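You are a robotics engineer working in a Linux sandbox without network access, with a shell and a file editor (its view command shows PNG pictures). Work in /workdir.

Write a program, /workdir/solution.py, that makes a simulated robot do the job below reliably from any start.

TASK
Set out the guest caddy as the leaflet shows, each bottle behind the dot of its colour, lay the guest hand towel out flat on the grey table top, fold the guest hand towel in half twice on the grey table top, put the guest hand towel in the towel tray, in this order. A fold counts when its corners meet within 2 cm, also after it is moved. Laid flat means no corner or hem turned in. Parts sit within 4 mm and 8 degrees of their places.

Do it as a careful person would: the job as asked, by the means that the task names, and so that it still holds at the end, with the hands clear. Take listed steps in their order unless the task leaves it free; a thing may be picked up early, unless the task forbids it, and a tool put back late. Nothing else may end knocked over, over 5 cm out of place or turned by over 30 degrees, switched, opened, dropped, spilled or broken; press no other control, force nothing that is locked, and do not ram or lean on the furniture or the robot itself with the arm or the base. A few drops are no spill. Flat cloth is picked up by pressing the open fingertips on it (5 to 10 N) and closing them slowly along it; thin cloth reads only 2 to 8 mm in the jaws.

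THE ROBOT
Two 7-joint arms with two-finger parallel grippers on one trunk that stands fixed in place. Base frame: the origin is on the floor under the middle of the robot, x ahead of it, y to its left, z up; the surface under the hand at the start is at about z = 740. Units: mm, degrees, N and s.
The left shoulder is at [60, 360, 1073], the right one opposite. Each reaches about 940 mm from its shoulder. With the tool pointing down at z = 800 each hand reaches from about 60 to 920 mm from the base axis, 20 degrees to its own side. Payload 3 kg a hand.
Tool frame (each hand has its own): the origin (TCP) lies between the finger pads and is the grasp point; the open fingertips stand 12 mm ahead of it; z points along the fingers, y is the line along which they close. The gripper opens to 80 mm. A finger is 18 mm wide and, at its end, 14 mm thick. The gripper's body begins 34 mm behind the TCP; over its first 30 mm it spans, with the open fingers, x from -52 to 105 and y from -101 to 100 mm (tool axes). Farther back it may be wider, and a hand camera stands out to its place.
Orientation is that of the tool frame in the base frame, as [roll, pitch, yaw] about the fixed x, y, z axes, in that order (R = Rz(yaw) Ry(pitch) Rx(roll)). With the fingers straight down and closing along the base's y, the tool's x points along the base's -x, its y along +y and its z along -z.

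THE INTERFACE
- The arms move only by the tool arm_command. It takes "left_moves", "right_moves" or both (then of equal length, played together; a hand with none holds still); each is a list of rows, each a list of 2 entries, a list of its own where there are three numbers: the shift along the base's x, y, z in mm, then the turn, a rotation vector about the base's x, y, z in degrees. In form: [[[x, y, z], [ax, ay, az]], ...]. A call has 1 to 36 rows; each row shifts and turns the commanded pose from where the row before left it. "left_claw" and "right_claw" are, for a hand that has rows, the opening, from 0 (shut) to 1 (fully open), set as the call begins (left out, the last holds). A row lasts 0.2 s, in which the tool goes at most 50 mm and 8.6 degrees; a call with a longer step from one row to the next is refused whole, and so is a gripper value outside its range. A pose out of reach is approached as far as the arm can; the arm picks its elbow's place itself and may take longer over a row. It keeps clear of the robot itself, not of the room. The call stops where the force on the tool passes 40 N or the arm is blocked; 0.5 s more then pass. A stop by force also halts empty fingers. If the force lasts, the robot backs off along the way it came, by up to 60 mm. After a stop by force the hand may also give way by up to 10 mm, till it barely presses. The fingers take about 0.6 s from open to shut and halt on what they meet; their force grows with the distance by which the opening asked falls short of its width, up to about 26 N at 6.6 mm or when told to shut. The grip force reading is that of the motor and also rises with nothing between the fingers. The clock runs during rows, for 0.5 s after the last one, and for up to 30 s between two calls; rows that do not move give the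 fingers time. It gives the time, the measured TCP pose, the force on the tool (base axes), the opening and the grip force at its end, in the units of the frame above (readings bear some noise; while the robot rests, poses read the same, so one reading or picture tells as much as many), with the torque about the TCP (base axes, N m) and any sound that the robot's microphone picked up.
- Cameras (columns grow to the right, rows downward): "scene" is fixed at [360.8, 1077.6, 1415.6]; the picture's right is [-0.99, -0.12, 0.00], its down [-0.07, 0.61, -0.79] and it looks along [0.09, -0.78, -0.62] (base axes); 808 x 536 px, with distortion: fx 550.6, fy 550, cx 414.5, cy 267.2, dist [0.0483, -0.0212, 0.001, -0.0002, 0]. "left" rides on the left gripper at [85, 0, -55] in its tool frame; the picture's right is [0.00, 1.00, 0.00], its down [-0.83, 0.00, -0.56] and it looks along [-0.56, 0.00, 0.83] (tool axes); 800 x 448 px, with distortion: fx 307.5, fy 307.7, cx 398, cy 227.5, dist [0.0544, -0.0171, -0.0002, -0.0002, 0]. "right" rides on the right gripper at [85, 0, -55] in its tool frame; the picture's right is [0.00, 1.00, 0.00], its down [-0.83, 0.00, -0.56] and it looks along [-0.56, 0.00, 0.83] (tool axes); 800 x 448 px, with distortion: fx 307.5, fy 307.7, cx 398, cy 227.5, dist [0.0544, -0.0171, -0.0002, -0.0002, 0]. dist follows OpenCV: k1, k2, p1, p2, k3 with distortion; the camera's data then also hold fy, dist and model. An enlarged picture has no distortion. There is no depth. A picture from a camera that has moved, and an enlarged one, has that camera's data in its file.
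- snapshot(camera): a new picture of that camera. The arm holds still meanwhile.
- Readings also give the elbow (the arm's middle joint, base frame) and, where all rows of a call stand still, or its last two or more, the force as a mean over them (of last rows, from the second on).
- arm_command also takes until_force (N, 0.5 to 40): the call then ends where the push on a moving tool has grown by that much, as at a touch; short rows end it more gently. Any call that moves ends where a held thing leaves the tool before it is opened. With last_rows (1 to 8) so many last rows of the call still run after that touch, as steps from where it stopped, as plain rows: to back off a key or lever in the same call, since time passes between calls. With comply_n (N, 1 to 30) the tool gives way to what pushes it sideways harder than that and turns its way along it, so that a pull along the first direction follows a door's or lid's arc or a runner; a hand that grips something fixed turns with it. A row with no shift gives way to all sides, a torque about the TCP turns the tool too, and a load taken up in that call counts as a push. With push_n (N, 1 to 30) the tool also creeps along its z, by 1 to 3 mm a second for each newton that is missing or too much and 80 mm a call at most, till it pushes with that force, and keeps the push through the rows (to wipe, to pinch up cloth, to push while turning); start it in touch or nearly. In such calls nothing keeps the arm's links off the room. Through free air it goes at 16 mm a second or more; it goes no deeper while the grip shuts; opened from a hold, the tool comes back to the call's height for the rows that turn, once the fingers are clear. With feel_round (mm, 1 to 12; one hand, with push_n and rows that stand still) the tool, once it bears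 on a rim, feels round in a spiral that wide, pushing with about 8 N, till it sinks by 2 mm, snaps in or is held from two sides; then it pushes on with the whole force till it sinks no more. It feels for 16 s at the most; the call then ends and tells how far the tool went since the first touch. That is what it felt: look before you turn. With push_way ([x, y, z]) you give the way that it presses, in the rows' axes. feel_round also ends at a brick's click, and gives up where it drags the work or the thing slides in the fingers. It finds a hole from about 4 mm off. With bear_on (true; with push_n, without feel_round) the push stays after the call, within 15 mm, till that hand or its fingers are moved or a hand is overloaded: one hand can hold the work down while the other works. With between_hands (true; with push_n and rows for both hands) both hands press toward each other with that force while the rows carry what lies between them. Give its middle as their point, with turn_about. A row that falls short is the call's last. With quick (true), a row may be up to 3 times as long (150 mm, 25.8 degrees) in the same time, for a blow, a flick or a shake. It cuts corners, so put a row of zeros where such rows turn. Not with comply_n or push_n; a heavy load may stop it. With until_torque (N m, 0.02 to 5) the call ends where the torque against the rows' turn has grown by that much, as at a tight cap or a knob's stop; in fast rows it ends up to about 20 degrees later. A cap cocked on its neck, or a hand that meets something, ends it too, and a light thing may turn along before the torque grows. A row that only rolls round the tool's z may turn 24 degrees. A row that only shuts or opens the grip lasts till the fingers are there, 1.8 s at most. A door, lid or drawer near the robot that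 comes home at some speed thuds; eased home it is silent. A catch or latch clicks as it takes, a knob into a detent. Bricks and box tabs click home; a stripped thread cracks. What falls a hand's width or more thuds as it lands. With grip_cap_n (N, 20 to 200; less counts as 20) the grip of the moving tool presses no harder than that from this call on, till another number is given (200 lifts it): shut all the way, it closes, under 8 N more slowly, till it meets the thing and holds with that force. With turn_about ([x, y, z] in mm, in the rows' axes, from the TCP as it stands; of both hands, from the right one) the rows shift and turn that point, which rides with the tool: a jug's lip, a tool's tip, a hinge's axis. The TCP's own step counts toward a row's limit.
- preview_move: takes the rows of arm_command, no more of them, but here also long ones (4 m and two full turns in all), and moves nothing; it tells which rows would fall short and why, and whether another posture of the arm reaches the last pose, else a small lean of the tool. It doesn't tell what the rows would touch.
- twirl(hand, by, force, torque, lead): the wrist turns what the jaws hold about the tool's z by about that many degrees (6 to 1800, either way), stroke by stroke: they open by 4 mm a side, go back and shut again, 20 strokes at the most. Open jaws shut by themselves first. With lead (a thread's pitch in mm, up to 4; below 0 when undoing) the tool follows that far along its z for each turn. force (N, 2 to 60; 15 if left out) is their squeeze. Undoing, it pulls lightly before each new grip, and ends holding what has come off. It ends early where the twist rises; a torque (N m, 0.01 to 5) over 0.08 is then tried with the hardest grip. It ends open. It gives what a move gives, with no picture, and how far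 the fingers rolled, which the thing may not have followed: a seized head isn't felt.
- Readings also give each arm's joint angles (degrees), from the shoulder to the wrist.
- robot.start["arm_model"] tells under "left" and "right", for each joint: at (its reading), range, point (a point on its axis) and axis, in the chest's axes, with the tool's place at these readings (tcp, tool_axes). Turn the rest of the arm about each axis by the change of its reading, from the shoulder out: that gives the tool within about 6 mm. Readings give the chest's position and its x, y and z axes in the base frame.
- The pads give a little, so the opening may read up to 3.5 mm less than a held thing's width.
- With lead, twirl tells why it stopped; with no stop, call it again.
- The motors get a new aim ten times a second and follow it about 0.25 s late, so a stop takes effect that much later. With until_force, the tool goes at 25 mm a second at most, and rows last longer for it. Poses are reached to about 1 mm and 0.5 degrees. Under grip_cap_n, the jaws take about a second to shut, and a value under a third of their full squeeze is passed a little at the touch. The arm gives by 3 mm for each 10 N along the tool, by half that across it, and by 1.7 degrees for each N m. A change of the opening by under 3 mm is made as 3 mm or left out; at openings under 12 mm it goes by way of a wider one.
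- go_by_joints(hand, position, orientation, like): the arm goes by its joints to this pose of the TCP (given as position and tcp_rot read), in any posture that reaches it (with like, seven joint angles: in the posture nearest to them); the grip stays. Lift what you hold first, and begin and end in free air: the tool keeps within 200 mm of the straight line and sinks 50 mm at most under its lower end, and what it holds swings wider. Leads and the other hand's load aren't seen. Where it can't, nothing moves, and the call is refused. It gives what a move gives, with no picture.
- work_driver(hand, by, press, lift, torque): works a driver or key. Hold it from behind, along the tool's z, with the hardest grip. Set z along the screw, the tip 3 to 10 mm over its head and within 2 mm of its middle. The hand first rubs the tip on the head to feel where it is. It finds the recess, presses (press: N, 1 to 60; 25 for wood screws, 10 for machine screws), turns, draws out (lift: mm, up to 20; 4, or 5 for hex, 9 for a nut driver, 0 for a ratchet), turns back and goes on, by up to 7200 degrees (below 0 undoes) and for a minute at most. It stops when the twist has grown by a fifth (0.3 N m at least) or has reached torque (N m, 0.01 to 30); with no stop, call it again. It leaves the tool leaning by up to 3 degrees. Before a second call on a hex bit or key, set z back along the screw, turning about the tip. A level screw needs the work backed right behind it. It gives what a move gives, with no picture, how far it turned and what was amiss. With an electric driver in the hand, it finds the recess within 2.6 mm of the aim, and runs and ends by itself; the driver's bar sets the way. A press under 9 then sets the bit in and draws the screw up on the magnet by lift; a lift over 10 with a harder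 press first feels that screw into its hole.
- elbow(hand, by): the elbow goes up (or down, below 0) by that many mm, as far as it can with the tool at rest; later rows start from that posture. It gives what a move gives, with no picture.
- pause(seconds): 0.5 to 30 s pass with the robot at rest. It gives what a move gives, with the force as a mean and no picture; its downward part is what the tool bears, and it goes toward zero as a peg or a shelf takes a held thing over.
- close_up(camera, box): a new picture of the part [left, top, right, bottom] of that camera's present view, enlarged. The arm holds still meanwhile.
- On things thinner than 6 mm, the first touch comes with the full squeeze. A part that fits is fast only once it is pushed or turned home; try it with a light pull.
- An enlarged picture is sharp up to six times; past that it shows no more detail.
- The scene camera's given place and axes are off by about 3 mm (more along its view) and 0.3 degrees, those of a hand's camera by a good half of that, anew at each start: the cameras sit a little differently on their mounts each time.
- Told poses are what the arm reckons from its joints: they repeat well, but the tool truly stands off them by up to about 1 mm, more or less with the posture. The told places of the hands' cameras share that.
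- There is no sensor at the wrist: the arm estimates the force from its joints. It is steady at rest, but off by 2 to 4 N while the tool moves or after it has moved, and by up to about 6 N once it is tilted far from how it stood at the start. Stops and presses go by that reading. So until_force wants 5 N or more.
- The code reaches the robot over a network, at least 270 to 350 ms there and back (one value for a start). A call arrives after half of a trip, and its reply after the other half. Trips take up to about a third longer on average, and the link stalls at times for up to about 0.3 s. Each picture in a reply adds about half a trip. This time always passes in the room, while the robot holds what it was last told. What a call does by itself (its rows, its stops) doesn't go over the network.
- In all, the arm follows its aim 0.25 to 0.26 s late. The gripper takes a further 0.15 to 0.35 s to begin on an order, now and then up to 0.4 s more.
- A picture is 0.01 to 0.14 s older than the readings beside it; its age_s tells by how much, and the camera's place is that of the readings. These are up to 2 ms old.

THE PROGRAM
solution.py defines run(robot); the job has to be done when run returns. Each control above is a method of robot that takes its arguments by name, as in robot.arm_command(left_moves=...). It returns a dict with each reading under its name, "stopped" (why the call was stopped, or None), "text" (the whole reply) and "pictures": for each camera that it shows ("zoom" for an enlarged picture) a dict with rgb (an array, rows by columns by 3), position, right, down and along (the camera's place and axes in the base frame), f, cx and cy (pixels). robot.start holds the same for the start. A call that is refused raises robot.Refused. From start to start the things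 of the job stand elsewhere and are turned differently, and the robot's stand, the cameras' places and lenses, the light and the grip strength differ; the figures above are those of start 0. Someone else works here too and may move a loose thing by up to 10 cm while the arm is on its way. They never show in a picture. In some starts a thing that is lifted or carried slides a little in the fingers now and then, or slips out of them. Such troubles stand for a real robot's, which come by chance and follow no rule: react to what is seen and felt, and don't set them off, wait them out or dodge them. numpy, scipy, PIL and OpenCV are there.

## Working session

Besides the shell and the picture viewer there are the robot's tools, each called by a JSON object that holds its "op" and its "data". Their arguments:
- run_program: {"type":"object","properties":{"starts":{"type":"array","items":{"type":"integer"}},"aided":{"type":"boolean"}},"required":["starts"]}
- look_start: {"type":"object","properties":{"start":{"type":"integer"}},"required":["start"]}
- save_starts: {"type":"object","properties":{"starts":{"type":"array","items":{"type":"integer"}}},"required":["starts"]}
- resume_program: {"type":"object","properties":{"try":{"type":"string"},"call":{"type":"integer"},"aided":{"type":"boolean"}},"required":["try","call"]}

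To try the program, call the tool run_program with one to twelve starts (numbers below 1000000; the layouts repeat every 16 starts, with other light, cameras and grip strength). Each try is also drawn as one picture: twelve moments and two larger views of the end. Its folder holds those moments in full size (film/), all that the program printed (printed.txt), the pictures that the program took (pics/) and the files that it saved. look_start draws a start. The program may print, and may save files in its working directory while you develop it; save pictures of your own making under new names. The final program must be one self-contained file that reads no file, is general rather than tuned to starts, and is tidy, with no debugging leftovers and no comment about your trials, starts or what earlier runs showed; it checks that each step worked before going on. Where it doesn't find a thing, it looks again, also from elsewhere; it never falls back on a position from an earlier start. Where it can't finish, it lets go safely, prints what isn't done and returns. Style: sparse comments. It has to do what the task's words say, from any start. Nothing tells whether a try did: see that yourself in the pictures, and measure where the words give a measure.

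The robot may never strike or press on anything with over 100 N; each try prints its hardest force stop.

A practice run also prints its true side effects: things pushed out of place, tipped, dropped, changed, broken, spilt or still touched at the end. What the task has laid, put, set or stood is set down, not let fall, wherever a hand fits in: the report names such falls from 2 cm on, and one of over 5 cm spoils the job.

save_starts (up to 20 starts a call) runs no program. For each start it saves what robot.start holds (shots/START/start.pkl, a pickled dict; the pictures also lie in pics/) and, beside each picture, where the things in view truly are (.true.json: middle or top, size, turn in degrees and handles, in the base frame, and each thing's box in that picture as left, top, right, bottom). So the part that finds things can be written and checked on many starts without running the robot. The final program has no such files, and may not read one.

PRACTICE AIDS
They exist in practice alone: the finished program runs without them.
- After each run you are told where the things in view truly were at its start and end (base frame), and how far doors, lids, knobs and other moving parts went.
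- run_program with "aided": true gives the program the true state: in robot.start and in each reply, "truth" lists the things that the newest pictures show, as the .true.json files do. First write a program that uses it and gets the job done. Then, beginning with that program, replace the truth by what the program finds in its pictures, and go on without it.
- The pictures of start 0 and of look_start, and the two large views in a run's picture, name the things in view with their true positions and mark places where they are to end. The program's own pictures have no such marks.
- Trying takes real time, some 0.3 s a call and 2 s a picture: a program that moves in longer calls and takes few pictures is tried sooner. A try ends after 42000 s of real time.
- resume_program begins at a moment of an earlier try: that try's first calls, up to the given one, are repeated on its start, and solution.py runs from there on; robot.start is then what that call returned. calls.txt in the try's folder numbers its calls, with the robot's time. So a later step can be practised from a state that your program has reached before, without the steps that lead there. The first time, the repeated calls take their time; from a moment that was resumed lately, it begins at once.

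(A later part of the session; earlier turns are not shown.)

{"op": "run_program", "data": {"starts": [0,5,7,8,13,14,1,3,6,9,11,15], "aided": true}}

```text
start 0: the program ran to its end; ended at 203 s after 76 calls; force stops 0; side effects: none; picture: runs/022_start0/film.png
truly, at the start (base frame, mm): guest shampoo bottle middle [392.0, -57.0, 786.0], turned -105.0 degrees; guest conditioner bottle middle [401.0, -124.0, 786.0], turned -81.0 degrees; guest lotion bottle middle [530.0, 4.0, 786.0], turned 49.0 degrees; guest beaker middle [419.0, -332.0, 783.0], turned 76.0 degrees; guest soap dish middle [416.0, -207.0, 748.0], turned -90.0 degrees; guest soap middle [389.0, 15.0, 751.0], turned -128.0 degrees; guest toothbrush middle [327.0, -206.0, 761.0], turned -6.0 degrees; guest hand towel middle [465.0, 258.0, 761.0], its own corners [[486.0, 194.0, 743.0], [562.0, 260.0, 743.0], [552.0, 345.0, 743.0], [307.0, 329.0, 744.0]], 29% lying open; grey table top top [638.0, 200.0, 740.0], turned -90.0 degrees; towel tray top [495.0, 592.0, 746.0], turned -86.0 degrees; toothbrush rest middle [331.0, -182.0, 749.0], turned -96.0 degrees; guest caddy middle [592.0, -160.0, 757.0], turned -90.0 degrees; towel tray middle [495.0, 592.0, 757.0], turned -86.0 degrees
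truly, at the end (base frame, mm): guest shampoo bottle middle [392.0, -57.0, 786.0], turned -105.0 degrees; guest conditioner bottle middle [401.0, -124.0, 786.0], turned -81.0 degrees; guest lotion bottle middle [530.0, 4.0, 786.0], turned 49.0 degrees; guest beaker middle [419.0, -332.0, 783.0], turned 76.0 degrees; guest soap dish middle [416.0, -207.0, 748.0], turned -90.0 degrees; guest soap middle [389.0, 15.0, 751.0], turned -128.0 degrees; guest toothbrush middle [327.0, -206.0, 761.0], turned -6.0 degrees; guest hand towel middle [531.0, 189.0, 760.0], its own corners [[532.0, 116.0, 743.0], [628.0, 150.0, 743.0], [431.0, 270.0, 743.0], [402.0, 184.0, 746.0]], 27% lying open; grey table top top [638.0, 200.0, 740.0], turned -90.0 degrees; towel tray top [495.0, 592.0, 746.0], turned -86.0 degrees

start 5: the program ran to its end; ended at 238 s after 90 calls; force stops 3, the hardest at 48 N; side effects: none; picture: runs/022_start5/film.png
truly, at the start (base frame, mm): guest shampoo bottle middle [492.0, -516.0, 786.0], turned -79.0 degrees; guest conditioner bottle middle [552.0, -568.0, 786.0], turned -55.0 degrees; guest lotion bottle middle [561.0, -480.0, 786.0], turned -120.0 degrees; guest beaker middle [618.0, -748.0, 783.0], turned 58.0 degrees; guest soap dish middle [461.0, -425.0, 748.0], turned -48.0 degrees; guest soap middle [629.0, -357.0, 751.0], turned -159.0 degrees; guest toothbrush middle [439.0, -574.0, 761.0], turned 0.0 degrees; guest hand towel middle [586.0, -165.0, 762.0], its own corners [[618.0, -229.0, 743.0], [684.0, -155.0, 743.0], [655.0, -57.0, 743.0], [412.0, -122.0, 750.0]], 31% lying open; grey table top top [738.0, -200.0, 740.0], turned -90.0 degrees; towel tray top [592.0, 119.0, 746.0], turned -115.0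 degrees; toothbrush rest middle [440.0, -550.0, 749.0], turned -90.0 degrees; towel tray middle [592.0, 119.0, 757.0], turned -115.0 degrees
truly, at the end (base frame, mm): guest shampoo bottle middle [492.0, -516.0, 786.0], turned -79.0 degrees; guest conditioner bottle middle [552.0, -568.0, 786.0], turned -55.0 degrees; guest lotion bottle middle [561.0, -480.0, 786.0], turned -120.0 degrees; guest beaker middle [618.0, -748.0, 783.0], turned 58.0 degrees; guest soap dish middle [461.0, -425.0, 748.0], turned -48.0 degrees; guest soap middle [629.0, -357.0, 751.0], turned -159.0 degrees; guest toothbrush middle [439.0, -574.0, 761.0], turned 0.0 degrees; guest hand towel middle [557.0, -247.0, 750.0], its own corners [[533.0, -274.0, 743.0], [677.0, -361.0, 748.0], [684.0, -94.0, 743.0], [395.0, -74.0, 743.0]], 72% lying open; grey table top top [738.0, -200.0, 740.0], turned -90.0 degrees; towel tray top [611.0, 79.0, 746.0], turned -121.0 degrees

start 7: the program ran to its end; ended at 230 s after 87 calls; force stops 1, the hardest at 40 N; side effects: none; picture: runs/022_start7/film.png
truly, at the start (base frame, mm): guest shampoo bottle middle [518.0, -238.0, 786.0], turned -74.0 degrees; guest conditioner bottle middle [457.0, -206.0, 786.0], turned -107.0 degrees; guest lotion bottle middle [632.0, -84.0, 786.0], turned -81.0 degrees; guest beaker middle [518.0, -423.0, 783.0], turned -135.0 degrees; guest soap dish middle [443.0, -83.0, 748.0], turned -19.0 degrees; guest soap middle [459.0, -317.0, 751.0], turned -97.0 degrees; guest toothbrush middle [390.0, -254.0, 761.0], turned 3.0 degrees; guest hand towel middle [560.0, 168.0, 761.0], its own corners [[583.0, 101.0, 743.0], [658.0, 166.0, 743.0], [643.0, 267.0, 743.0], [399.0,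 240.0, 750.0]], 31% lying open; grey table top top [688.0, 100.0, 740.0], turned -90.0 degrees; towel tray top [634.0, 421.0, 746.0], turned -79.0 degrees; toothbrush rest middle [390.0, -230.0, 749.0], turned -87.0 degrees; guest caddy middle [642.0, -260.0, 757.0], turned -90.0 degrees; towel tray middle [634.0, 421.0, 757.0], turned -79.0 degrees; caddy leaflet middle [878.0, -207.0, 873.0], turned -90.0 degrees
truly, at the end (base frame, mm): guest shampoo bottle middle [518.0, -238.0, 786.0], turned -74.0 degrees; guest conditioner bottle middle [457.0, -206.0, 786.0], turned -107.0 degrees; guest lotion bottle middle [632.0, -84.0, 786.0], turned -81.0 degrees; guest beaker middle [518.0, -423.0, 783.0], turned -135.0 degrees; guest soap dish middle [443.0, -83.0, 748.0], turned -19.0 degrees; guest soap middle [459.0, -317.0, 751.0], turned -97.0 degrees; guest toothbrush middle [390.0, -254.0, 761.0], turned 3.0 degrees; guest hand towel middle [438.0, 143.0, 746.0], its own corners [[536.0, 1.0, 743.0], [542.0, 281.0, 743.0], [530.0, 287.0, 752.0], [533.0, 16.0, 752.0]], 51% lying open; grey table top top [688.0, 100.0, 740.0], turned -90.0 degrees; towel tray top [634.0, 421.0, 746.0], turned -79.0 degrees

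start 8: the program ran to its end; ended at 245 s after 89 calls; force stops 0; side effects: wj dish broken; picture: runs/022_start8/film.png
truly, at the start (base frame, mm): guest shampoo bottle middle [458.0, -277.0, 786.0], turned -167.0 degrees; guest conditioner bottle middle [514.0, -324.0, 786.0], turned -109.0 degrees; guest lotion bottle middle [515.0, -236.0, 786.0], turned -18.0 degrees; guest beaker middle [502.0, -511.0, 783.0], turned -84.0 degrees; guest soap dish middle [501.0, -132.0, 748.0], turned 102.0 degrees; guest soap middle [500.0, -423.0, 751.0], turned -83.0 degrees; guest toothbrush middle [395.0, -379.0, 761.0], turned 1.0 degrees; guest hand towel middle [535.0, 144.0, 766.0], its own corners [[567.0, 83.0, 743.0], [632.0, 150.0, 743.0], [606.0, 247.0, 773.0], [369.0, 194.0, 744.0]], 28% lying open; grey table top top [688.0, 50.0, 740.0], turned -90.0 degrees; towel tray top [646.0, 365.0, 746.0], turned -64.0 degrees; guest caddy middle [642.0, -310.0, 757.0], turned -90.0 degrees; toothbrush rest middle [396.0, -355.0, 749.0], turned -89.0 degrees; towel tray middle [646.0, 365.0, 757.0], turned -64.0 degrees; caddy leaflet middle [851.0, -211.0, 873.0], turned -88.0 degrees
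truly, at the end (base frame, mm): guest shampoo bottle middle [458.0, -277.0, 786.0], turned -167.0 degrees; guest conditioner bottle middle [514.0, -324.0, 786.0], turned -109.0 degrees; guest lotion bottle middle [469.0, -233.0, 755.0], turned -93.0 degrees; guest beaker middle [502.0, -511.0, 783.0], turned -84.0 degrees; guest soap dish middle [2546.0, -15857.0, -60004.0], turned 38.0 degrees; guest soap middle [500.0, -423.0, 751.0], turned -83.0 degrees; guest toothbrush middle [394.0, -379.0, 761.0], turned 1.0 degrees; guest hand towel middle [502.0, -81.0, 752.0], its own corners [[481.0, -197.0, 743.0], [492.0, -35.0, 761.0], [701.0, -60.0, 743.0], [618.0, -10.0, 744.0]], 42% lying open; grey table top top [688.0, 50.0, 740.0], turned -90.0 degrees; towel tray top [646.0, 365.0, 746.0], turned -64.0 degrees

start 13: the program ran to its end; ended at 232 s after 86 calls; force stops 3, the hardest at 81 N; side effects: none; picture: runs/022_start13/film.png
truly, at the start (base frame, mm): guest shampoo bottle middle [350.0, -200.0, 786.0], turned -107.0 degrees; guest conditioner bottle middle [384.0, -343.0, 786.0], turned 98.0 degrees; guest lotion bottle middle [425.0, -22.0, 786.0], turned -17.0 degrees; guest beaker middle [564.0, -435.0, 783.0], turned 168.0 degrees; guest soap dish middle [242.0, -96.0, 748.0], turned -101.0 degrees; guest soap middle [296.0, -398.0, 751.0], turned -89.0 degrees; guest toothbrush middle [235.0, -243.0, 761.0], turned 5.0 degrees; guest hand towel middle [417.0, 142.0, 761.0], its own corners [[420.0, 74.0, 743.0], [514.0, 119.0, 743.0], [526.0, 203.0, 743.0], [281.0, 246.0, 749.0]], 31% lying open; grey table top top [538.0, 100.0, 740.0], turned -90.0 degrees; towel tray top [393.0, 394.0, 746.0], turned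 -75.0 degrees; guest caddy middle [492.0, -260.0, 757.0], turned -90.0 degrees; caddy leaflet middle [745.0, -130.0, 873.0], turned -85.0 degrees; towel tray middle [393.0, 394.0, 757.0], turned -75.0 degrees; toothbrush rest middle [235.0, -219.0, 749.0], turned -85.0 degrees
truly, at the end (base frame, mm): guest shampoo bottle middle [350.0, -200.0, 786.0], turned -107.0 degrees; guest conditioner bottle middle [384.0, -343.0, 786.0], turned 98.0 degrees; guest lotion bottle middle [432.0, -32.0, 755.0], turned 73.0 degrees; guest beaker middle [564.0, -435.0, 783.0], turned 168.0 degrees; guest soap dish middle [239.0, -97.0, 748.0], turned -98.0 degrees; guest soap middle [296.0, -398.0, 751.0], turned -89.0 degrees; guest toothbrush middle [235.0, -243.0, 761.0], turned 5.0 degrees; guest hand towel middle [421.0, 62.0, 754.0], its own corners [[574.0, 166.0, 743.0], [521.0, -39.0, 743.0], [288.0, -14.0, 744.0], [256.0, 104.0, 755.0]], 50% lying open; grey table top top [538.0, 100.0, 740.0], turned -90.0 degrees; towel tray top [393.0, 394.0, 746.0], turned -75.0 degrees

start 14: the program ran to its end; ended at 223 s after 93 calls; force stops 2, the hardest at 63 N; side effects: none; picture: runs/022_start14/film.png
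truly, at the start (base frame, mm): guest shampoo bottle middle [348.0, -100.0, 786.0], turned -17.0 degrees; guest conditioner bottle middle [383.0, -300.0, 786.0], turned -146.0 degrees; guest lotion bottle middle [438.0, -33.0, 786.0], turned 175.0 degrees; guest beaker middle [305.0, -399.0, 783.0], turned -75.0 degrees; guest soap dish middle [352.0, -14.0, 748.0], turned -147.0 degrees; guest soap middle [342.0, -167.0, 751.0], turned 94.0 degrees; guest toothbrush middle [287.0, -214.0, 761.0], turned 0.0 degrees; guest hand towel middle [445.0, 213.0, 761.0], its own corners [[448.0, 145.0, 743.0], [541.0, 188.0, 743.0], [555.0, 268.0, 743.0], [309.0, 320.0, 748.0]], 30% lying open; grey table top top [588.0, 150.0, 740.0], turned -90.0 degrees; towel tray top [449.0, 557.0, 746.0], turned -61.0 degrees; guest caddy middle [542.0, -210.0, 757.0], turned -90.0 degrees; caddy leaflet middle [765.0, -162.0, 873.0], turned -89.0 degrees; toothbrush rest middle [288.0, -190.0, 749.0], turned -90.0 degrees; towel tray middle [449.0, 557.0, 757.0], turned -61.0 degrees
truly, at the end (base frame, mm): guest shampoo bottle middle [348.0, -100.0, 786.0], turned -17.0 degrees; guest conditioner bottle middle [383.0, -300.0, 786.0], turned -146.0 degrees; guest lotion bottle middle [438.0, -33.0, 786.0], turned 175.0 degrees; guest beaker middle [305.0, -399.0, 783.0], turned -75.0 degrees; guest soap dish middle [352.0, -14.0, 748.0], turned -147.0 degrees; guest soap middle [342.0, -167.0, 751.0], turned 94.0 degrees; guest toothbrush middle [287.0, -214.0, 761.0], turned 0.0 degrees; guest hand towel middle [534.0, 215.0, 750.0], its own corners [[692.0, 127.0, 743.0], [711.0, 276.0, 743.0], [401.0, 373.0, 753.0], [369.0, 88.0, 745.0]], 67% lying open; grey table top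 top [588.0, 150.0, 740.0], turned -90.0 degrees; towel tray top [449.0, 557.0, 746.0], turned -61.0 degrees

start 1: the program ran to its end; ended at 192 s after 80 calls; force stops 2, the hardest at 45 N; side effects: none; picture: runs/022_start1/film.png
truly, at the start (base frame, mm): guest shampoo bottle middle [536.0, -304.0, 786.0], turned -77.0 degrees; guest conditioner bottle middle [527.0, -399.0, 786.0], turned -119.0 degrees; guest lotion bottle middle [709.0, -120.0, 786.0], turned 60.0 degrees; guest beaker middle [669.0, -528.0, 783.0], turned -93.0 degrees; guest soap dish middle [504.0, -160.0, 748.0], turned -106.0 degrees; guest soap middle [586.0, -470.0, 751.0], turned -98.0 degrees; guest toothbrush middle [471.0, -354.0, 761.0], turned 4.0 degrees; guest hand towel middle [665.0, 56.0, 762.0], its own corners [[708.0, -6.0, 743.0], [769.0, 61.0, 743.0], [714.0, 187.0, 743.0], [489.0, 79.0, 751.0]], 32% lying open; grey table top top [738.0, 0.0, 740.0], turned -90.0 degrees; towel tray top [702.0, 367.0, 746.0], turned -100.0 degrees; toothbrush rest middle [470.0, -330.0, 749.0], turned -86.0 degrees; towel tray middle [702.0, 367.0, 757.0], turned -100.0 degrees; guest caddy middle [692.0, -360.0, 757.0], turned -90.0 degrees
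truly, at the end (base frame, mm): guest shampoo bottle middle [536.0, -304.0, 786.0], turned -77.0 degrees; guest conditioner bottle middle [527.0, -399.0, 786.0], turned -119.0 degrees; guest lotion bottle middle [709.0, -120.0, 786.0], turned 60.0 degrees; guest beaker middle [669.0, -528.0, 783.0], turned -93.0 degrees; guest soap dish middle [504.0, -160.0, 748.0], turned -106.0 degrees; guest soap middle [586.0, -470.0, 751.0], turned -98.0 degrees; guest toothbrush middle [471.0, -354.0, 761.0], turned 4.0 degrees; guest hand towel middle [482.0, -2.0, 753.0], its own corners [[591.0, -78.0, 743.0], [439.0, 129.0, 743.0], [593.0, -88.0, 749.0], [595.0, -74.0, 750.0]], 32% lying open; grey table top top [738.0, 0.0, 740.0], turned -90.0 degrees; towel tray top [702.0, 367.0, 746.0], turned -100.0 degrees; toothbrush rest middle [470.0, -330.0, 749.0], turned -86.0 degrees

start 3: the program ran to its end; ended at 195 s after 80 calls; force stops 0; side effects: none; picture: runs/022_start3/film.png
truly, at the start (base frame, mm): guest shampoo bottle middle [403.0, -168.0, 786.0], turned -92.0 degrees; guest conditioner bottle middle [491.0, -310.0, 786.0], turned -75.0 degrees; guest lotion bottle middle [489.0, -104.0, 786.0], turned 80.0 degrees; guest beaker middle [482.0, -374.0, 783.0], turned 179.0 degrees; guest soap dish middle [374.0, -439.0, 748.0], turned 0.0 degrees; guest soap middle [457.0, -239.0, 751.0], turned -39.0 degrees; guest toothbrush middle [331.0, -274.0, 761.0], turned -35.0 degrees; guest hand towel middle [467.0, 102.0, 761.0], its own corners [[466.0, 32.0, 743.0], [560.0, 66.0, 743.0], [583.0, 159.0, 743.0], [339.0, 221.0, 748.0]], 30% lying open; grey table top top [638.0, 100.0, 740.0], turned -90.0 degrees; towel tray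 top [488.0, 505.0, 746.0], turned -81.0 degrees; guest caddy middle [592.0, -260.0, 757.0], turned -90.0 degrees; caddy leaflet middle [802.0, -173.0, 873.0], turned -92.0 degrees; toothbrush rest middle [345.0, -255.0, 749.0], turned -125.0 degrees; towel tray middle [488.0, 505.0, 757.0], turned -81.0 degrees
truly, at the end (base frame, mm): guest lotion bottle middle [489.0, -104.0, 786.0], turned 80.0 degrees; guest hand towel middle [440.0, 285.0, 752.0], its own corners [[554.0, 372.0, 743.0], [426.0, 150.0, 743.0], [524.0, 379.0, 758.0], [535.0, 374.0, 752.0]], 33% lying open; grey table top top [638.0, 100.0, 740.0], turned -90.0 degrees; towel tray top [493.0, 521.0, 746.0], turned -84.0 degrees; towel tray middle [493.0, 521.0, 757.0], turned -84.0 degrees

start 6: the program ran to its end; ended at 350 s after 168 calls; force stops 0; side effects: none; picture: runs/022_start6/film.png
truly, at the start (base frame, mm): guest shampoo bottle middle [527.0, -347.0, 786.0], turned -116.0 degrees; guest conditioner bottle middle [572.0, -422.0, 786.0], turned -62.0 degrees; guest lotion bottle middle [544.0, -259.0, 786.0], turned -116.0 degrees; guest beaker middle [485.0, -512.0, 783.0], turned -132.0 degrees; guest soap dish middle [505.0, -194.0, 748.0], turned -174.0 degrees; guest soap middle [613.0, -581.0, 751.0], turned -149.0 degrees; guest toothbrush middle [460.0, -369.0, 761.0], turned 8.0 degrees; guest hand towel middle [559.0, 25.0, 762.0], its own corners [[569.0, -43.0, 743.0], [658.0, 7.0, 743.0], [660.0, 98.0, 743.0], [413.0, 118.0, 752.0]], 30% lying open; grey table top top [738.0, 0.0, 740.0], turned -90.0 degrees; towel tray top [644.0, 352.0, 746.0], turned -68.0 degrees; toothbrush rest middle [458.0, -345.0, 749.0], turned -82.0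 degrees; guest caddy middle [692.0, -360.0, 757.0], turned -90.0 degrees; towel tray middle [644.0, 352.0, 757.0], turned -68.0 degrees
truly, at the end (base frame, mm): guest shampoo bottle middle [527.0, -347.0, 786.0], turned -116.0 degrees; guest conditioner bottle middle [572.0, -422.0, 786.0], turned -62.0 degrees; guest lotion bottle middle [544.0, -259.0, 786.0], turned -116.0 degrees; guest beaker middle [485.0, -512.0, 783.0], turned -132.0 degrees; guest soap dish middle [505.0, -194.0, 748.0], turned -174.0 degrees; guest soap middle [613.0, -581.0, 751.0], turned -149.0 degrees; guest toothbrush middle [460.0, -369.0, 761.0], turned 8.0 degrees; guest hand towel middle [528.0, 104.0, 752.0], its own corners [[621.0, 172.0, 754.0], [589.0, 168.0, 743.0], [612.0, 184.0, 743.0], [616.0, 195.0, 749.0]], 27% lying open; grey table top top [738.0, 0.0, 740.0], turned -90.0 degrees; towel tray top [644.0, 353.0, 746.0], turned -69.0 degrees; towel tray middle [644.0, 353.0, 757.0], turned -69.0 degrees

start 9: the program ran to its end; ended at 311 s after 156 calls; force stops 2, the hardest at 61 N; side effects: none; picture: runs/022_start9/film.png
truly, at the start (base frame, mm): guest shampoo bottle middle [537.0, -326.0, 786.0], turned -88.0 degrees; guest conditioner bottle middle [518.0, -406.0, 786.0], turned -104.0 degrees; guest lotion bottle middle [649.0, -196.0, 786.0], turned -76.0 degrees; guest beaker middle [404.0, -519.0, 783.0], turned -141.0 degrees; guest soap dish middle [461.0, -320.0, 748.0], turned -79.0 degrees; guest soap middle [451.0, -432.0, 751.0], turned -84.0 degrees; guest toothbrush middle [380.0, -380.0, 761.0], turned -10.0 degrees; guest hand towel middle [541.0, -4.0, 762.0], its own corners [[577.0, -67.0, 743.0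], [646.0, 13.0, 743.0], [619.0, 90.0, 743.0], [368.0, 39.0, 750.0]], 31% lying open; grey table top top [688.0, 0.0, 740.0], turned -90.0 degrees; towel tray top [629.0, 373.0, 746.0], turned -69.0 degrees; guest caddy middle [642.0, -360.0, 757.0], turned -90.0 degrees; toothbrush rest middle [386.0, -357.0, 749.0], turned -100.0 degrees; towel tray middle [629.0, 373.0, 757.0], turned -69.0 degrees; caddy leaflet middle [885.0, -298.0, 873.0], turned -94.0 degrees
truly, at the end (base frame, mm): guest shampoo bottle middle [537.0, -326.0, 786.0], turned -88.0 degrees; guest conditioner bottle middle [518.0, -406.0, 786.0], turned -104.0 degrees; guest lotion bottle middle [649.0, -196.0, 786.0], turned -76.0 degrees; guest beaker middle [404.0, -519.0, 783.0], turned -141.0 degrees; guest soap dish middle [461.0, -320.0, 748.0], turned -79.0 degrees; guest soap middle [451.0, -432.0, 751.0], turned -84.0 degrees; guest toothbrush middle [380.0, -380.0, 761.0], turned -10.0 degrees; guest hand towel middle [509.0, 115.0, 752.0], its own corners [[603.0, 180.0, 764.0], [608.0, 173.0, 743.0], [608.0, 188.0, 745.0], [600.0, 201.0, 753.0]], 28% lying open; grey table top top [688.0, 0.0, 740.0], turned -90.0 degrees; towel tray top [629.0, 373.0, 746.0], turned -69.0 degrees; towel tray middle [629.0, 373.0, 757.0], turned -69.0 degrees

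start 11: the program ran to its end; ended at 391 s after 169 calls; force stops 0; side effects: none; picture: runs/022_start11/film.png
truly, at the start (base frame, mm): guest shampoo bottle middle [463.0, -386.0, 786.0], turned -68.0 degrees; guest conditioner bottle middle [537.0, -498.0, 786.0], turned 90.0 degrees; guest lotion bottle middle [633.0, -244.0, 786.0], turned -102.0 degrees; guest beaker middle [435.0, -598.0, 783.0], turned -54.0 degrees; guest soap dish middle [478.0, -240.0, 748.0], turned -113.0 degrees; guest soap middle [613.0, -631.0, 751.0], turned 162.0 degrees; guest toothbrush middle [398.0, -417.0, 761.0], turned -5.0 degrees; guest hand towel middle [600.0, -21.0, 762.0], its own corners [[631.0, -82.0, 743.0], [697.0, -12.0, 743.0], [682.0, 71.0, 743.0], [441.0, 39.0, 752.0]], 29% lying open; grey table top top [688.0, -50.0, 740.0], turned -90.0 degrees; towel tray top [575.0, 299.0, 746.0], turned -113.0 degrees; guest caddy middle [642.0, -410.0, 757.0], turned -90.0 degrees; toothbrush rest middle [401.0, -393.0, 749.0], turned -95.0 degrees; towel tray middle [575.0, 299.0, 757.0], turned -113.0 degrees; caddy leaflet middle [870.0, -447.0, 873.0], turned -94.0 degrees
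truly, at the end (base frame, mm): guest shampoo bottle middle [463.0, -386.0, 786.0], turned -68.0 degrees; guest conditioner bottle middle [537.0, -498.0, 786.0], turned 90.0 degrees; guest lotion bottle middle [633.0, -244.0, 786.0], turned -102.0 degrees; guest beaker middle [435.0, -598.0, 783.0], turned -54.0 degrees; guest soap dish middle [478.0, -240.0, 748.0], turned -113.0 degrees; guest soap middle [613.0, -631.0, 751.0], turned 162.0 degrees; guest toothbrush middle [398.0, -417.0, 761.0], turned -5.0 degrees; guest hand towel middle [481.0, 48.0, 753.0], its own corners [[576.0, 115.0, 763.0], [572.0, 103.0, 743.0], [577.0, 122.0, 743.0], [574.0, 131.0, 749.0]], 27% lying open; grey table top top [688.0, -50.0, 740.0], turned -90.0 degrees; towel tray top [575.0, 299.0, 746.0], turned -113.0 degrees; towel tray middle [575.0, 299.0, 757.0], turned -113.0 degrees

start 15: the program ran to its end; ended at 421 s after 176 calls; force stops 0; side effects: none; picture: runs/022_start15/film.png
truly, at the start (base frame, mm): guest shampoo bottle middle [452.0, -221.0, 786.0], turned -100.0 degrees; guest conditioner bottle middle [542.0, -414.0, 786.0], turned 167.0 degrees; guest lotion bottle middle [504.0, -252.0, 786.0], turned -80.0 degrees; guest beaker middle [584.0, -557.0, 783.0], turned -105.0 degrees; guest soap dish middle [418.0, -100.0, 748.0], turned -96.0 degrees; guest soap middle [491.0, -342.0, 751.0], turned 104.0 degrees; guest toothbrush middle [386.0, -341.0, 761.0], turned -22.0 degrees; guest hand towel middle [552.0, 33.0, 762.0], its own corners [[577.0, -32.0, 743.0], [651.0, 31.0, 743.0], [640.0, 127.0, 743.0], [397.0, 107.0, 745.0]], 28% lying open; grey table top top [688.0, 50.0, 740.0], turned -90.0 degrees; towel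 tray top [603.0, 386.0, 746.0], turned -61.0 degrees; guest caddy middle [642.0, -310.0, 757.0], turned -90.0 degrees; toothbrush rest middle [396.0, -319.0, 749.0], turned -112.0 degrees; caddy leaflet middle [860.0, -284.0, 873.0], turned -100.0 degrees; towel tray middle [603.0, 386.0, 757.0], turned -61.0 degrees
truly, at the end (base frame, mm): guest shampoo bottle middle [452.0, -221.0, 786.0], turned -100.0 degrees; guest conditioner bottle middle [542.0, -414.0, 786.0], turned 167.0 degrees; guest lotion bottle middle [504.0, -252.0, 786.0], turned -80.0 degrees; guest beaker middle [584.0, -557.0, 783.0], turned -105.0 degrees; guest soap dish middle [427.0, -87.0, 748.0], turned -98.0 degrees; guest soap middle [491.0, -342.0, 751.0], turned 104.0 degrees; guest toothbrush middle [386.0, -341.0, 761.0], turned -22.0 degrees; guest hand towel middle [565.0, -98.0, 753.0], its own corners [[630.0, -183.0, 747.0], [646.0, -174.0, 773.0], [631.0, -201.0, 760.0], [633.0, -194.0, 751.0]], 27% lying open; grey table top top [688.0, 50.0, 740.0], turned -90.0 degrees; towel tray top [603.0, 386.0, 746.0], turned -61.0 degrees; guest caddy middle [642.0, -310.0, 757.0], turned -90.0 degrees; caddy leaflet middle [860.0, -284.0, 873.0], turned -100.0 degrees; toothbrush rest middle [396.0, -319.0, 749.0], turned -112.0 degrees
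```

```bash
cd /workdir && cat dev/lt.sh && W=230 dev/lt.sh 022 0 5 7 8
```

```text
#!/bin/bash
# lt.sh RUN STARTS... : condensed towel logs
r=$1; shift
for s in "$@"; do echo "== $s"; sed 's/\.0\b//g; s/  */ /g; s/, /,/g; s/; the commanded.*//; s/-> None//; s/Pinch(layers=1,//; s/\],\[/|/g; s/\[\[/[/g; s/\]\]/]/g; s/stopped in row//; s/out of reach,approached as far as the arm can//' runs/${r}_start$s/log.txt | grep -v "${X:-^zzz}" | cut -c1-${W:-170}; done
== 0
7 10.2 choose_site  [364.3 284.1] [604.3 244.1] 1 edge 288 cpu2
wipe 30 C
11 25.6 look a0.29 [185. 178. 191. 232.] [486,194,743|562,260,743|552,345,743|307,329,744] 0.29 809
 hems 23:4.6 3-:6.5 -3:6.6 3-:6.7
 STOP 15 35.1  19 (left hand): the force on the tool changed by as much as was asked
17 40.6 pleat -> True [6.7] [437,273,763,0,0,0] 
20 47 drag -> True 
22 49.4 look a0.33 False [501,102,743|573,177,743|562,255,743|320,242,743] 0.32 808
 hems --:6.7 -2:6.8 2-:6.9 23:7.4
 PREVIEW 23 right hand would fall short: row 9,10,11,12 (row 9: the arm would meet the other arm; short by 6 mm and 1 degrees; another posture of the arm reaches the last pose)
 PREVIEW 25 right hand would fall short: row 6,7,8,9 (row 6: the arm would meet the other arm; short by 14 mm and 1 degrees; another posture of the arm reaches the last pose)
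 PREVIEW 26 right hand would fall short: row 6,7,8,9 (row 6: the arm would meet the other arm; short by 32 mm and 1 degrees; another posture of the arm reaches the last pose)
 PREVIEW 27 right hand would fall short: row 6,7,8,9 (row 6: the arm would meet the other arm; short by 32 mm and 1 degrees; another posture of the arm reaches the last pose)
 STOP 31 66.6  20 (left hand): the force on the tool changed by as much as was asked
33 72.4 pleat -> True [7.8] [451,168,765,0,0,0] 
36 79.3 drag -> True 
38 81.9 look a0.39 [193. 201. 278. 225.] [540,112,743|634,141,743|662,294,743|380,262,752] 0.4 806
 hems 23:3.1 -3:5.8 23:6.2 3-:6.6
47 107.2 pinch -> False [50.4,50.2] [643,287,764,-196,-13,0|393,261,762,24,2,-4] 
50 121.3 look a0.42 [195. 209. 283. 229.] [540,112,743|634,141,743|665,303,743|380,268,751] 0.42 804
 hems 23:2.3 -3:5.5 3-:5.7 2-:5.7
56 141.1 pinch -> True [4,8.4] [646,295,764,-194,-13,-1|394,262,762,19,1,-4] 
62 159.7 put_down -> False 
65 170.3 look a0.28 False [540,112,743|634,141,743|435,278,743|405,183,752] 0.27 806
 hems --:4.7 --:6 --:7.4 3-:10.1
73 192.1 pinch -> False [50.4,50] [646,120,765,99,-9,29|470,315,762,-30,-2,-3] 
76 202 look a0.27 False [532,116,743|628,150,743|431,270,743|402,184,746] 0.27 805
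== 5
5 11.2 choose_site  [ 407.5 -185.7] [ 727.5 -185.7] -1 edge 380 cpu3
wipe 0 D
9 22.3 look a0.31 [242. 187. 190. 196.] [618,-229,743|684,-155,743|655,-57,743|412,-122,750] 0.31 812
 hems 23:5.3 3-:6.9 23:7 3-:7.1
 STOP 15 43.2  20 (left hand): the force on the tool changed by as much as was asked
17 49.4 pleat -> True [8.3] [544,-151,763,-180,0,0] 
22 59 drag -> True 
26 72.8 look a0.28 [228. 197. 147. 209.] [662,-298,743|698,-200,743|633,-132,743|441,-230,751] 0.28 812
 hems 3-:6.8 -3:9.1 3-:9.8 3-:14.1
 STOP 30 82.9  19 (right hand): the force on the tool changed by as much as was asked
32 89 pleat -> True [8.8] [572,-218,764,0,0,0] 
36 96.9 drag -> True 
38 99.4 look a0.37 [198. 209. 219. 249.] [655,-291,743|711,-198,743|671,-43,743|475,-122,753] 0.36 809
 hems 3-:6.1 3-:6.2 --:8 3-:10.4
 STOP 46 118.8  3 (left hand): the force on the tool passed its limit at 40 N (the readings are from after the stop)
46 118.8 pinch -> True [5.7,13.8] [488,-126,763,-65,10,-9|603,-315,762,137,3,4] 
 STOP 49 125.9  7 (left hand): the force on the tool changed by as much as was asked
49 125.9 draw_taut 110.00 -> 115.10 
60 156.8 look a0.75 False [533,-274,743|677,-361,748|692,-71,743|398,-67,748] 0.74 786
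 hems 23:3 -3:5.9 2-:5.9 3-:6.1
 STOP 65 171.3  6 (right hand): the force on the tool passed its limit at 48 N (the readings are from after the stop)
72 185.4 pinch -> False [46.3,46] [679,-81,763,175,-12,-4|415,-76,762,3,0,-5] 
75 197.5 look a0.75 False [533,-274,743|677,-361,748|689,-73,743|396,-71,743] 0.73 786
 hems 23:4.1 -3:6.1 3-:6.4 2-:6.8
 STOP 79 210.4  6 (right hand): the force on the tool passed its limit at 48 N (the readings are from after the stop)
86 222.9 pinch -> False [50.2,50.4] [675,-84,763,174,-7,-4|412,-82,762,6,0,-5] 
90 237.4 look a0.74 False [533,-274,743|677,-361,748|684,-94,743|395,-74,743] 0.72 786
== 7
7 9.7 choose_site  [356.3 121.4] [556.3 121.4] 1 edge 336 cpu4
wipe 30 C
11 26.3 look a0.31 False [583,101,743|658,166,743|643,267,743|399,240,750] 0.31 807
 hems 23:4.2 3-:6.3 23:6.4 3-:6.6
 STOP 17 45.8  6 (left hand): the force on the tool passed its limit at 40 N (the readings are from after the stop)
17 45.8 pinch -> True [7.6,6.4] [628,265,764,-203,-18,3|413,243,762,36,2,-3] 
 STOP 19 54.9  16 (left hand): the force on the tool changed by as much as was asked
19 54.9 draw_taut 110.00 -> 134.28 
27 81.7 look a0.99 [402. 299. 416. 296.] [746,-25,743|790,262,743|376,269,743|370,-24,747] 0.99 761
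31 sight ['[ 0. -0.]','[-2. -3.]'] jaw [|] [79.7,79.9] False
34 96.7 pinch -> True [8.7,9] [384,255,762,-92,4,0|376,-16,762,88,4,0] 
40 sight ['[ 2. -6.]','[1. 1.]'] jaw [[12,0,12]|[4,0,6]] [2.7,2.5] [541,-16|540,277|481,286|478,-2] [543,274|540,-19]
46 INSPECT left 2 [543. 274.] [ 1. -0.]
50 INSPECT right 2 [539.9 -19. ] [ 1. -0.]
50 137.7 fold -> True 
53 147.2 fold1 [535,-17,743|540,277,743|529,284,751|533,-4,754] 0.52 759
ERR1 [-11. 7.] [-2. 13.] [201. 299. 207. 302.]
58 sight ['[ 3. -3.]','[-1. -2.]'] jaw [|] [79.9,79.9] False
64 175.8 pinch -> False [62.3,61.7] [523,-3,767,-179,-6,5|340,-6,769,1,24,5] 
64 175.8 fold -> False 
 SHORT 65 177.7 right hand  row 5 (row 5: the arm would meet the other arm; short by 11 mm and 0 degrees)
74 sight ['[ 2. -4.]','[ 0. -3.]'] jaw [|] [79.9,79.8] False
80 214.7 pinch -> False [62,61.6] [526,8,767,-178,-6,5|345,2,769,2,24,6] 
80 214.7 fold -> False 
 SHORT 81 216.6 right hand  row 5 (row 5: the arm would meet the other arm; short by 15 mm and 1 degrees)
85 227.8 fold -> False 
87 229.5 fold2 [536,1,743|542,281,743|530,287,752|533,16,752] 0.51 766
ERR2 A {'left': [13.4,8],'right': [13.2,7.6]} [0,0|6,280|-6,286|-3,15] [202. 282. 208. 288.]
== 8
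7 10.4 choose_site  [348. -39.6] [628. 0.4] 1 edge 336 cpu4
wipe 0 D
11 27.4 look a0.30 [235. 182. 181. 207.] [567,83,743|632,150,743|606,247,773|369,194,744] 0.28 815
 hems -3:4.5 -3:6.4 23:7.2 3-:7.4
 STOP 15 37.3  20 (left hand): the force on the tool changed by as much as was asked
17 43 pleat -> True [13.5] [505,162,763,0,0,0] 
21 55 drag -> True 
23 57.6 look a0.32 [249. 188. 195. 181.] [608,-10,743|653,70,743|625,139,743|395,73,751] 0.31 808
 hems 23:5.4 2-:6.7 3-:7.1 3-:7.1
 STOP 30 77.5  3 (left hand): the held thing left the tool
31 79.8 pinch -> True [4.2,4.6] [612,128,764,-191,-19,-2|411,75,762,46,4,-3] 
 STOP 34 89.6  17 (left hand): the force on the tool changed by as much as was asked
34 89.6 draw_taut 110.00 -> 136.41 
 STOP 37 96.9  13 (left hand): the held thing left the tool
41 110.3 put_down -> False 
43 115.4 look a0.39 [364. 167. 348. 99.] [718,-197,770|562,-6,744|498,-23,743|374,-132,743] 0.37 799
 hems 01:6.6 --:6.8 -1:7.3 --:7.7
 STOP 47 126.9  20 (right hand): the force on the tool changed by as much as was asked
49 131.8 pleat -> True [14.6] [596,-138,762,90,0,0] 
53 139.2 drag -> True 
57 145.5 look a0.36 [332. 146. 330. 100.] [617,-203,761|484,-20,744|443,-21,743|315,-86,717] 0.36 804
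 hems 01:7.1 --:7.1 --:7.2 --:8
 STOP 62 163.2  19 (left hand): the force on the tool changed by as much as was asked
64 169.7 pleat -> True [10.6] [464,-117,762,-180,0,0] 
68 177.3 drag -> True 
72 190.1 look a0.28 False [513,-199,743|386,-8,744|346,-60,662|279,-73,551] 0.31 776
 hems 01:5.1 0-:10 -0:10.1 10:12.3
 STOP 77 207.8  21 (left hand): the force on the tool changed by as much as was asked
79 212.9 pleat -> True [14.8] [496,-83,762,-90,0,0] 
86 234.2 shake_out  
89 244.8 look a0.42 [308. 185. 304. 136.] [481,-197,743|492,-35,761|701,-60,743|618,-10,744] 0.42 779
```

```bash
cd /workdir && ls -l --time-style=full-iso runs/022_start*/log.txt | awk '{print $7,$9}' && W=230 dev/lt.sh 022 13 14 1 3
```

```text
04:11:35.460619530 runs/022_start0/log.txt
04:10:33.463640139 runs/022_start1/log.txt
04:28:36.756573665 runs/022_start11/log.txt
04:19:04.756599353 runs/022_start13/log.txt
04:15:29.372609025 runs/022_start14/log.txt
04:34:15.556558450 runs/022_start15/log.txt
04:10:11.802918605 runs/022_start3/log.txt
04:13:46.952613625 runs/022_start5/log.txt
04:29:08.488572240 runs/022_start6/log.txt
04:11:34.480685649 runs/022_start7/log.txt
04:19:09.464599141 runs/022_start8/log.txt
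04:26:25.860579543 runs/022_start9/log.txt
== 13
7 12 choose_site  [239.3 65.7] [439.3 25.7] 1 edge 187 cpu4
wipe 30 D
11 31.4 look a0.31 [187. 197. 186. 229.] [420,74,743|514,119,743|526,203,743|281,246,749] 0.31 806
 hems 23:5.3 -2:6.6 3-:6.9 23:7
 STOP 15 41.4  19 (left hand): the force on the tool changed by as much as was asked
17 47.5 pleat -> True [14.4] [398,167,765,0,0,0] 
20 58.2 drag -> True 
22 60.8 look a0.34 [198. 179. 219. 250.] [407,-50,743|495,24,743|480,145,743|259,132,752] 0.33 802
 hems 3-:5.7 --:6.8 3-:6.8 -3:7.3
29 77.2 pinch -> True [3.9,3.4] [272,121,763,-72,3,7|354,-86,765,118,-7,24] 
 STOP 31 82.9  7 (left hand): the force on the tool changed by as much as was asked
31 82.9 draw_taut 110.00 -> 115.28 
 STOP 34 94  30 (right hand): the force on the tool passed its limit at 63 N (the readings are from after the stop)
37 98.9 put_down -> False 
40 108.4 look a0.69 False [388,-165,743|540,-50,743|530,199,743|249,175,751] 0.69 790
 hems 23:3.6 -2:4.5 23:5.9 30:6
 PREVIEW 41 right hand would fall short: row 9,10,11,12 (row 9: the arm would meet the other arm; short by 62 mm and 1 degrees; another posture of the arm reaches the last pose)
 PREVIEW 43 right hand would fall short: row 6,7,8,9 (row 6: the arm would meet the other arm; short by 78 mm and 2 degrees; another posture of the arm reaches the last pose)
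 STOP 49 129.3  3 (left hand): the force on the tool passed its limit at 48 N (the readings are from after the stop)
50 131.9 pinch -> True [4.3,4.6] [519,186,763,185,-12,-6|266,167,763,11,-11,-7] 
 STOP 53 143.9  10 (left hand): the force on the tool changed by as much as was asked
53 143.9 draw_taut 118.50 -> 132.45 
 STOP 56 155  30 (right hand): the force on the tool passed its limit at 81 N (the readings are from after the stop)
59 160.3 put_down -> False 
63 171.2 look a0.92 [369. 302. 395. 296.] [612,207,743|573,-80,744|250,-83,771|237,200,754] 0.91 775
 hems 32:2.8 --:4.2 -3:5.1 32:5.7
 STOP 67 185.2  21 (left hand): the force on the tool changed by as much as was asked
69 191.1 pleat -> True [13.4] [307,53,756,-180,0,0] 
72 197.9 drag -> True 
74 204.3 look a0.66 False [607,208,743|573,-79,745|309,17,744|298,119,754] 0.66 782
 hems --:4.8 -3:6.1 2-:6.1 2-:6.2
 STOP 78 214.9  22 (left hand): the force on the tool changed by as much as was asked
80 221.2 pleat -> True [4.9] [557,67,756,0,0,0] 
84 228.8 drag -> True 
86 231.2 look a0.50 False [574,166,743|521,-39,743|288,-14,744|256,104,755] 0.5 791
== 14
7 11 choose_site  [370. 219.] [570. 219.] 1 edge 238 cpu3
wipe 30 D
11 26.8 look a0.30 [185. 179. 195. 229.] [448,145,743|541,188,743|555,268,743|309,320,748] 0.3 806
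 hems 23:4.5 -2:6.5 23:6.7 23:6.8
 STOP 15 36.8  19 (left hand): the force on the tool changed by as much as was asked
17 42.6 pleat -> True [5.9] [409,225,769,0,0,0] 
21 50.3 drag -> True 
23 52.9 look a0.34 [194. 193. 205. 245.] [468,48,743|555,99,743|541,207,743|291,196,750] 0.33 803
 hems 23:5.2 3-:6.8 3-:6.9 2-:6.9
 PREVIEW 24 right hand would fall short: row 9,10,11,12 (row 9: the arm would meet the other arm; short by 21 mm and 1 degrees; another posture of the arm reaches the last pose)
 PREVIEW 26 right hand would fall short: row 6,7,8,9 (row 6: the arm would meet the other arm; short by 35 mm and 1 degrees; another posture of the arm reaches the last pose)
 PREVIEW 27 right hand would fall short: row 7 (row 7: the arm would meet the other arm; short by 34 mm and 5 degrees; another posture of the arm reaches the last pose)
 PREVIEW 28 right hand would fall short: row 7 (row 7: the arm would meet the other arm; short by 34 mm and 5 degrees; another posture of the arm reaches the last pose)
 PREVIEW 29 right hand would fall short: row 6,7,8,9 (row 6: the arm would meet the other arm; short by 37 mm and 4 degrees; another posture of the arm reaches the last pose)
 PREVIEW 30 right hand would fall short: row 6,7,8,9 (row 6: the arm would meet the other arm; short by 37 mm and 4 degrees; another posture of the arm reaches the last pose)
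 STOP 36 74.2  3 (left hand): the held thing left the tool
37 76.7 pinch -> True [4.5,4.5] [524,207,763,74,-6,-4|305,191,763,29,13,2] 
 STOP 40 85.9  6 (left hand): the force on the tool changed by as much as was asked
40 85.9 draw_taut 110.00 -> 111.04 
50 118.8 look a0.78 [414. 284. 326. 265.] [782,128,743|664,393,743|380,347,764|369,97,746] 0.78 778
 hems 01:3.5 30:5.6 -0:6 0-:6.1
 STOP 54 129.6  22 (left hand): the force on the tool changed by as much as was asked
56 135 pleat -> True [6.3] [660,241,756,0,0,0] 
60 142.7 drag -> True 
64 146.8 look a0.61 [371. 200. 300. 264.] [703,168,745|649,337,743|363,352,763|332,105,744] 0.61 780
 hems 1-:6.3 12:6.3 23:6.4 3-:6.5
 STOP 69 160.3  3 (left hand): the force on the tool passed its limit at 63 N (the readings are from after the stop)
 STOP 71 163.2  4 (left hand): the force on the tool passed its limit at 45 N (the readings are from after the stop)
71 163.2 pinch -> True [9.4,4.9] [364,347,763,-103,4,-7|343,113,763,81,6,5] 
 STOP 73 170.6  15 (left hand): the force on the tool changed by as much as was asked
73 170.6 draw_taut 110.00 -> 131.42 
81 196.6 look a0.91 [407. 298. 361. 292.] [773,70,743|755,366,743|407,369,759|366,92,745] 0.92 775
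 hems 01:4.2 30:5.6 3-:6.3 23:6.4
 STOP 85 206.6  22 (left hand): the force on the tool changed by as much as was asked
87 212.6 pleat -> True [9.1] [700,206,756,0,0,0] 
91 220.3 drag -> True 
93 222.5 look a0.66 [322. 179. 326. 292.] [692,127,743|711,276,743|401,373,753|369,88,745] 0.67 796
== 1
5 10.5 choose_site  [438.5 61.5] [638.5 61.5] -1 edge 387 cpu3
wipe 0 D
7 19.8 look a0.33 False [708,-6,743|769,61,743|714,187,743|489,79,751] 0.32 819
 hems 23:4.9 23:6.7 3-:6.8 3-:6.9
 STOP 14 36.3  3 (left hand): the force on the tool passed its limit at 40 N (the readings are from after the stop)
14 36.3 pinch -> True [4.7,4.6] [697,177,762,-184,0,-5|502,80,764,49,16,10] 
 STOP 16 44.2  15 (left hand): the force on the tool changed by as much as was asked
16 44.2 draw_taut 110.00 -> 130.84 
26 70.5 look a1.00 [413. 297. 414. 297.] [852,-83,743|847,212,743|435,204,743|440,-87,747] 1 753
30 sight ['[ 0. -1.]','[-0. 4.]'] jaw [|] [80,79.7] False
 STOP 34 87.7  3 (left hand): the force on the tool passed its limit at 45 N (the readings are from after the stop)
35 89.5 pinch -> True [4.4,4.6] [445,192,763,-89,5,-6|448,-72,763,91,5,-6] 
42 sight ['[0. 0.]','[1. 0.]'] jaw [[13,-2,12]|[12,2,12]] [4.3,4.4] [595,-91|590,204|531,195|531,-99] [593,204|593,-93]
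48 INSPECT left 2 [592.8 203.9] [1. 0.]
51 INSPECT right 2 [593.3 -92.8] [1. 0.]
51 125.9 fold -> True 
53 132.4 fold1 [595,-90,743|587,205,743|606,194,751|597,-97,759] 0.51 761
ERR1 [ 19. -11.] [ 2. -7.] [210. 303. 209. 302.]
57 sight ['[-2. 2.]','[ 1. -2.]'] jaw [|] [79.7,80] False
60 148.6 pinch -> True [3.5,14.9] [590,190,766,-180,0,-5|407,190,769,0,30,-5] 
67 sight ['[1. 6.]','[-1. -0.]'] jaw [[11,0,12]|] [3.4,14.6] [589,-79|453,143|589,-24|590,-75] [592,-81|385,-86]
 SHORT 72 167.1 right hand  row 6 (row 6: the arm would meet the other arm; short by 38 mm and 2 degrees)
77 INSPECT left 4 [591.6 -80.6] [ 0. -1.]
77 178.6 fold -> True 
80 191 fold2 [591,-78,743|439,129,743|593,-88,749|595,-74,750] 0.32 793
ERR2 A {'left': [12,5.9],'right': [14.4,8.7]} [0,0|-152,207|2,-10|4,4] [201. 156. 173. 207.]
== 3
7 10.3 choose_site  [378.4 209.4] [578.4 209.4] 1 edge 286 cpu3
wipe 30 C
11 26 look a0.30 [181. 187. 200. 230.] [466,32,743|560,66,743|583,159,743|339,221,748] 0.3 807
 hems 23:4.6 3-:6 23:6.7 --:6.8
16 39.9 pinch -> True [4.6,7.2] [568,162,765,133,-19,15|356,219,763,20,-4,-6] 
 STOP 19 49.7  15 (right hand): the force on the tool changed by as much as was asked
19 49.7 draw_taut 110.00 -> 131.53 
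30 81.7 look a0.99 [417. 298. 410. 292.] [789,386,743|813,90,743|397,69,744|380,352,749] 1 755
34 sight ['[-2. -0.]','[-1. -2.]'] jaw [|] [79.6,80] False
37 96.8 pinch -> True [17.9,16.3] [387,346,762,-86,4,0|405,81,762,94,4,0] 
43 sight ['[-1. 0.]','[2. 2.]'] jaw [[7,0,2]|[12,1,12]] [2.9,2.9] [559,381|573,85|512,88|498,380] [557,382|576,83]
49 INSPECT left 2 [557.2 382.1] [1. 0.1]
52 INSPECT right 2 [575.7 83.2] [1. 0.1]
52 132.6 fold -> True 
55 142.5 fold1 [561,381,743|571,84,743|555,91,749|544,385,751] 0.53 761
ERR1 [-16. 7.] [-17. 4.] [209. 304. 211. 299.]
60 sight ['[ 2. -2.]','[5. 1.]'] jaw [|] [80,80] False
63 164.9 pinch -> True [3.4,16] [559,97,766,-178,0,5|376,91,769,2,30,6] 
69 sight ['[2. 2.]','[6. 4.]'] jaw [[-5,0,11]|] [2.7,15] [552,374|438,141|536,310|533,375] [556,375|348,373]
 SHORT 73 183 right hand  row 2 (row 2: the arm would meet the other arm; short by 11 mm and 0 degrees)
76 INSPECT left 4 [555.7 374.6] [-0. 1.]
76 186.5 fold -> True 
 SHORT 77 188.1 right hand  row 1 (row 1: the arm would meet the other arm; short by 42 mm and 0 degrees)
80 194 fold2 [554,372,743|426,150,743|524,379,758|535,374,752] 0.33 787
ERR2 A {'right': [16.7,11.2],'left': [11.8,6.3]} [0,0|-128,-222|-30,7|-19,2] False
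```

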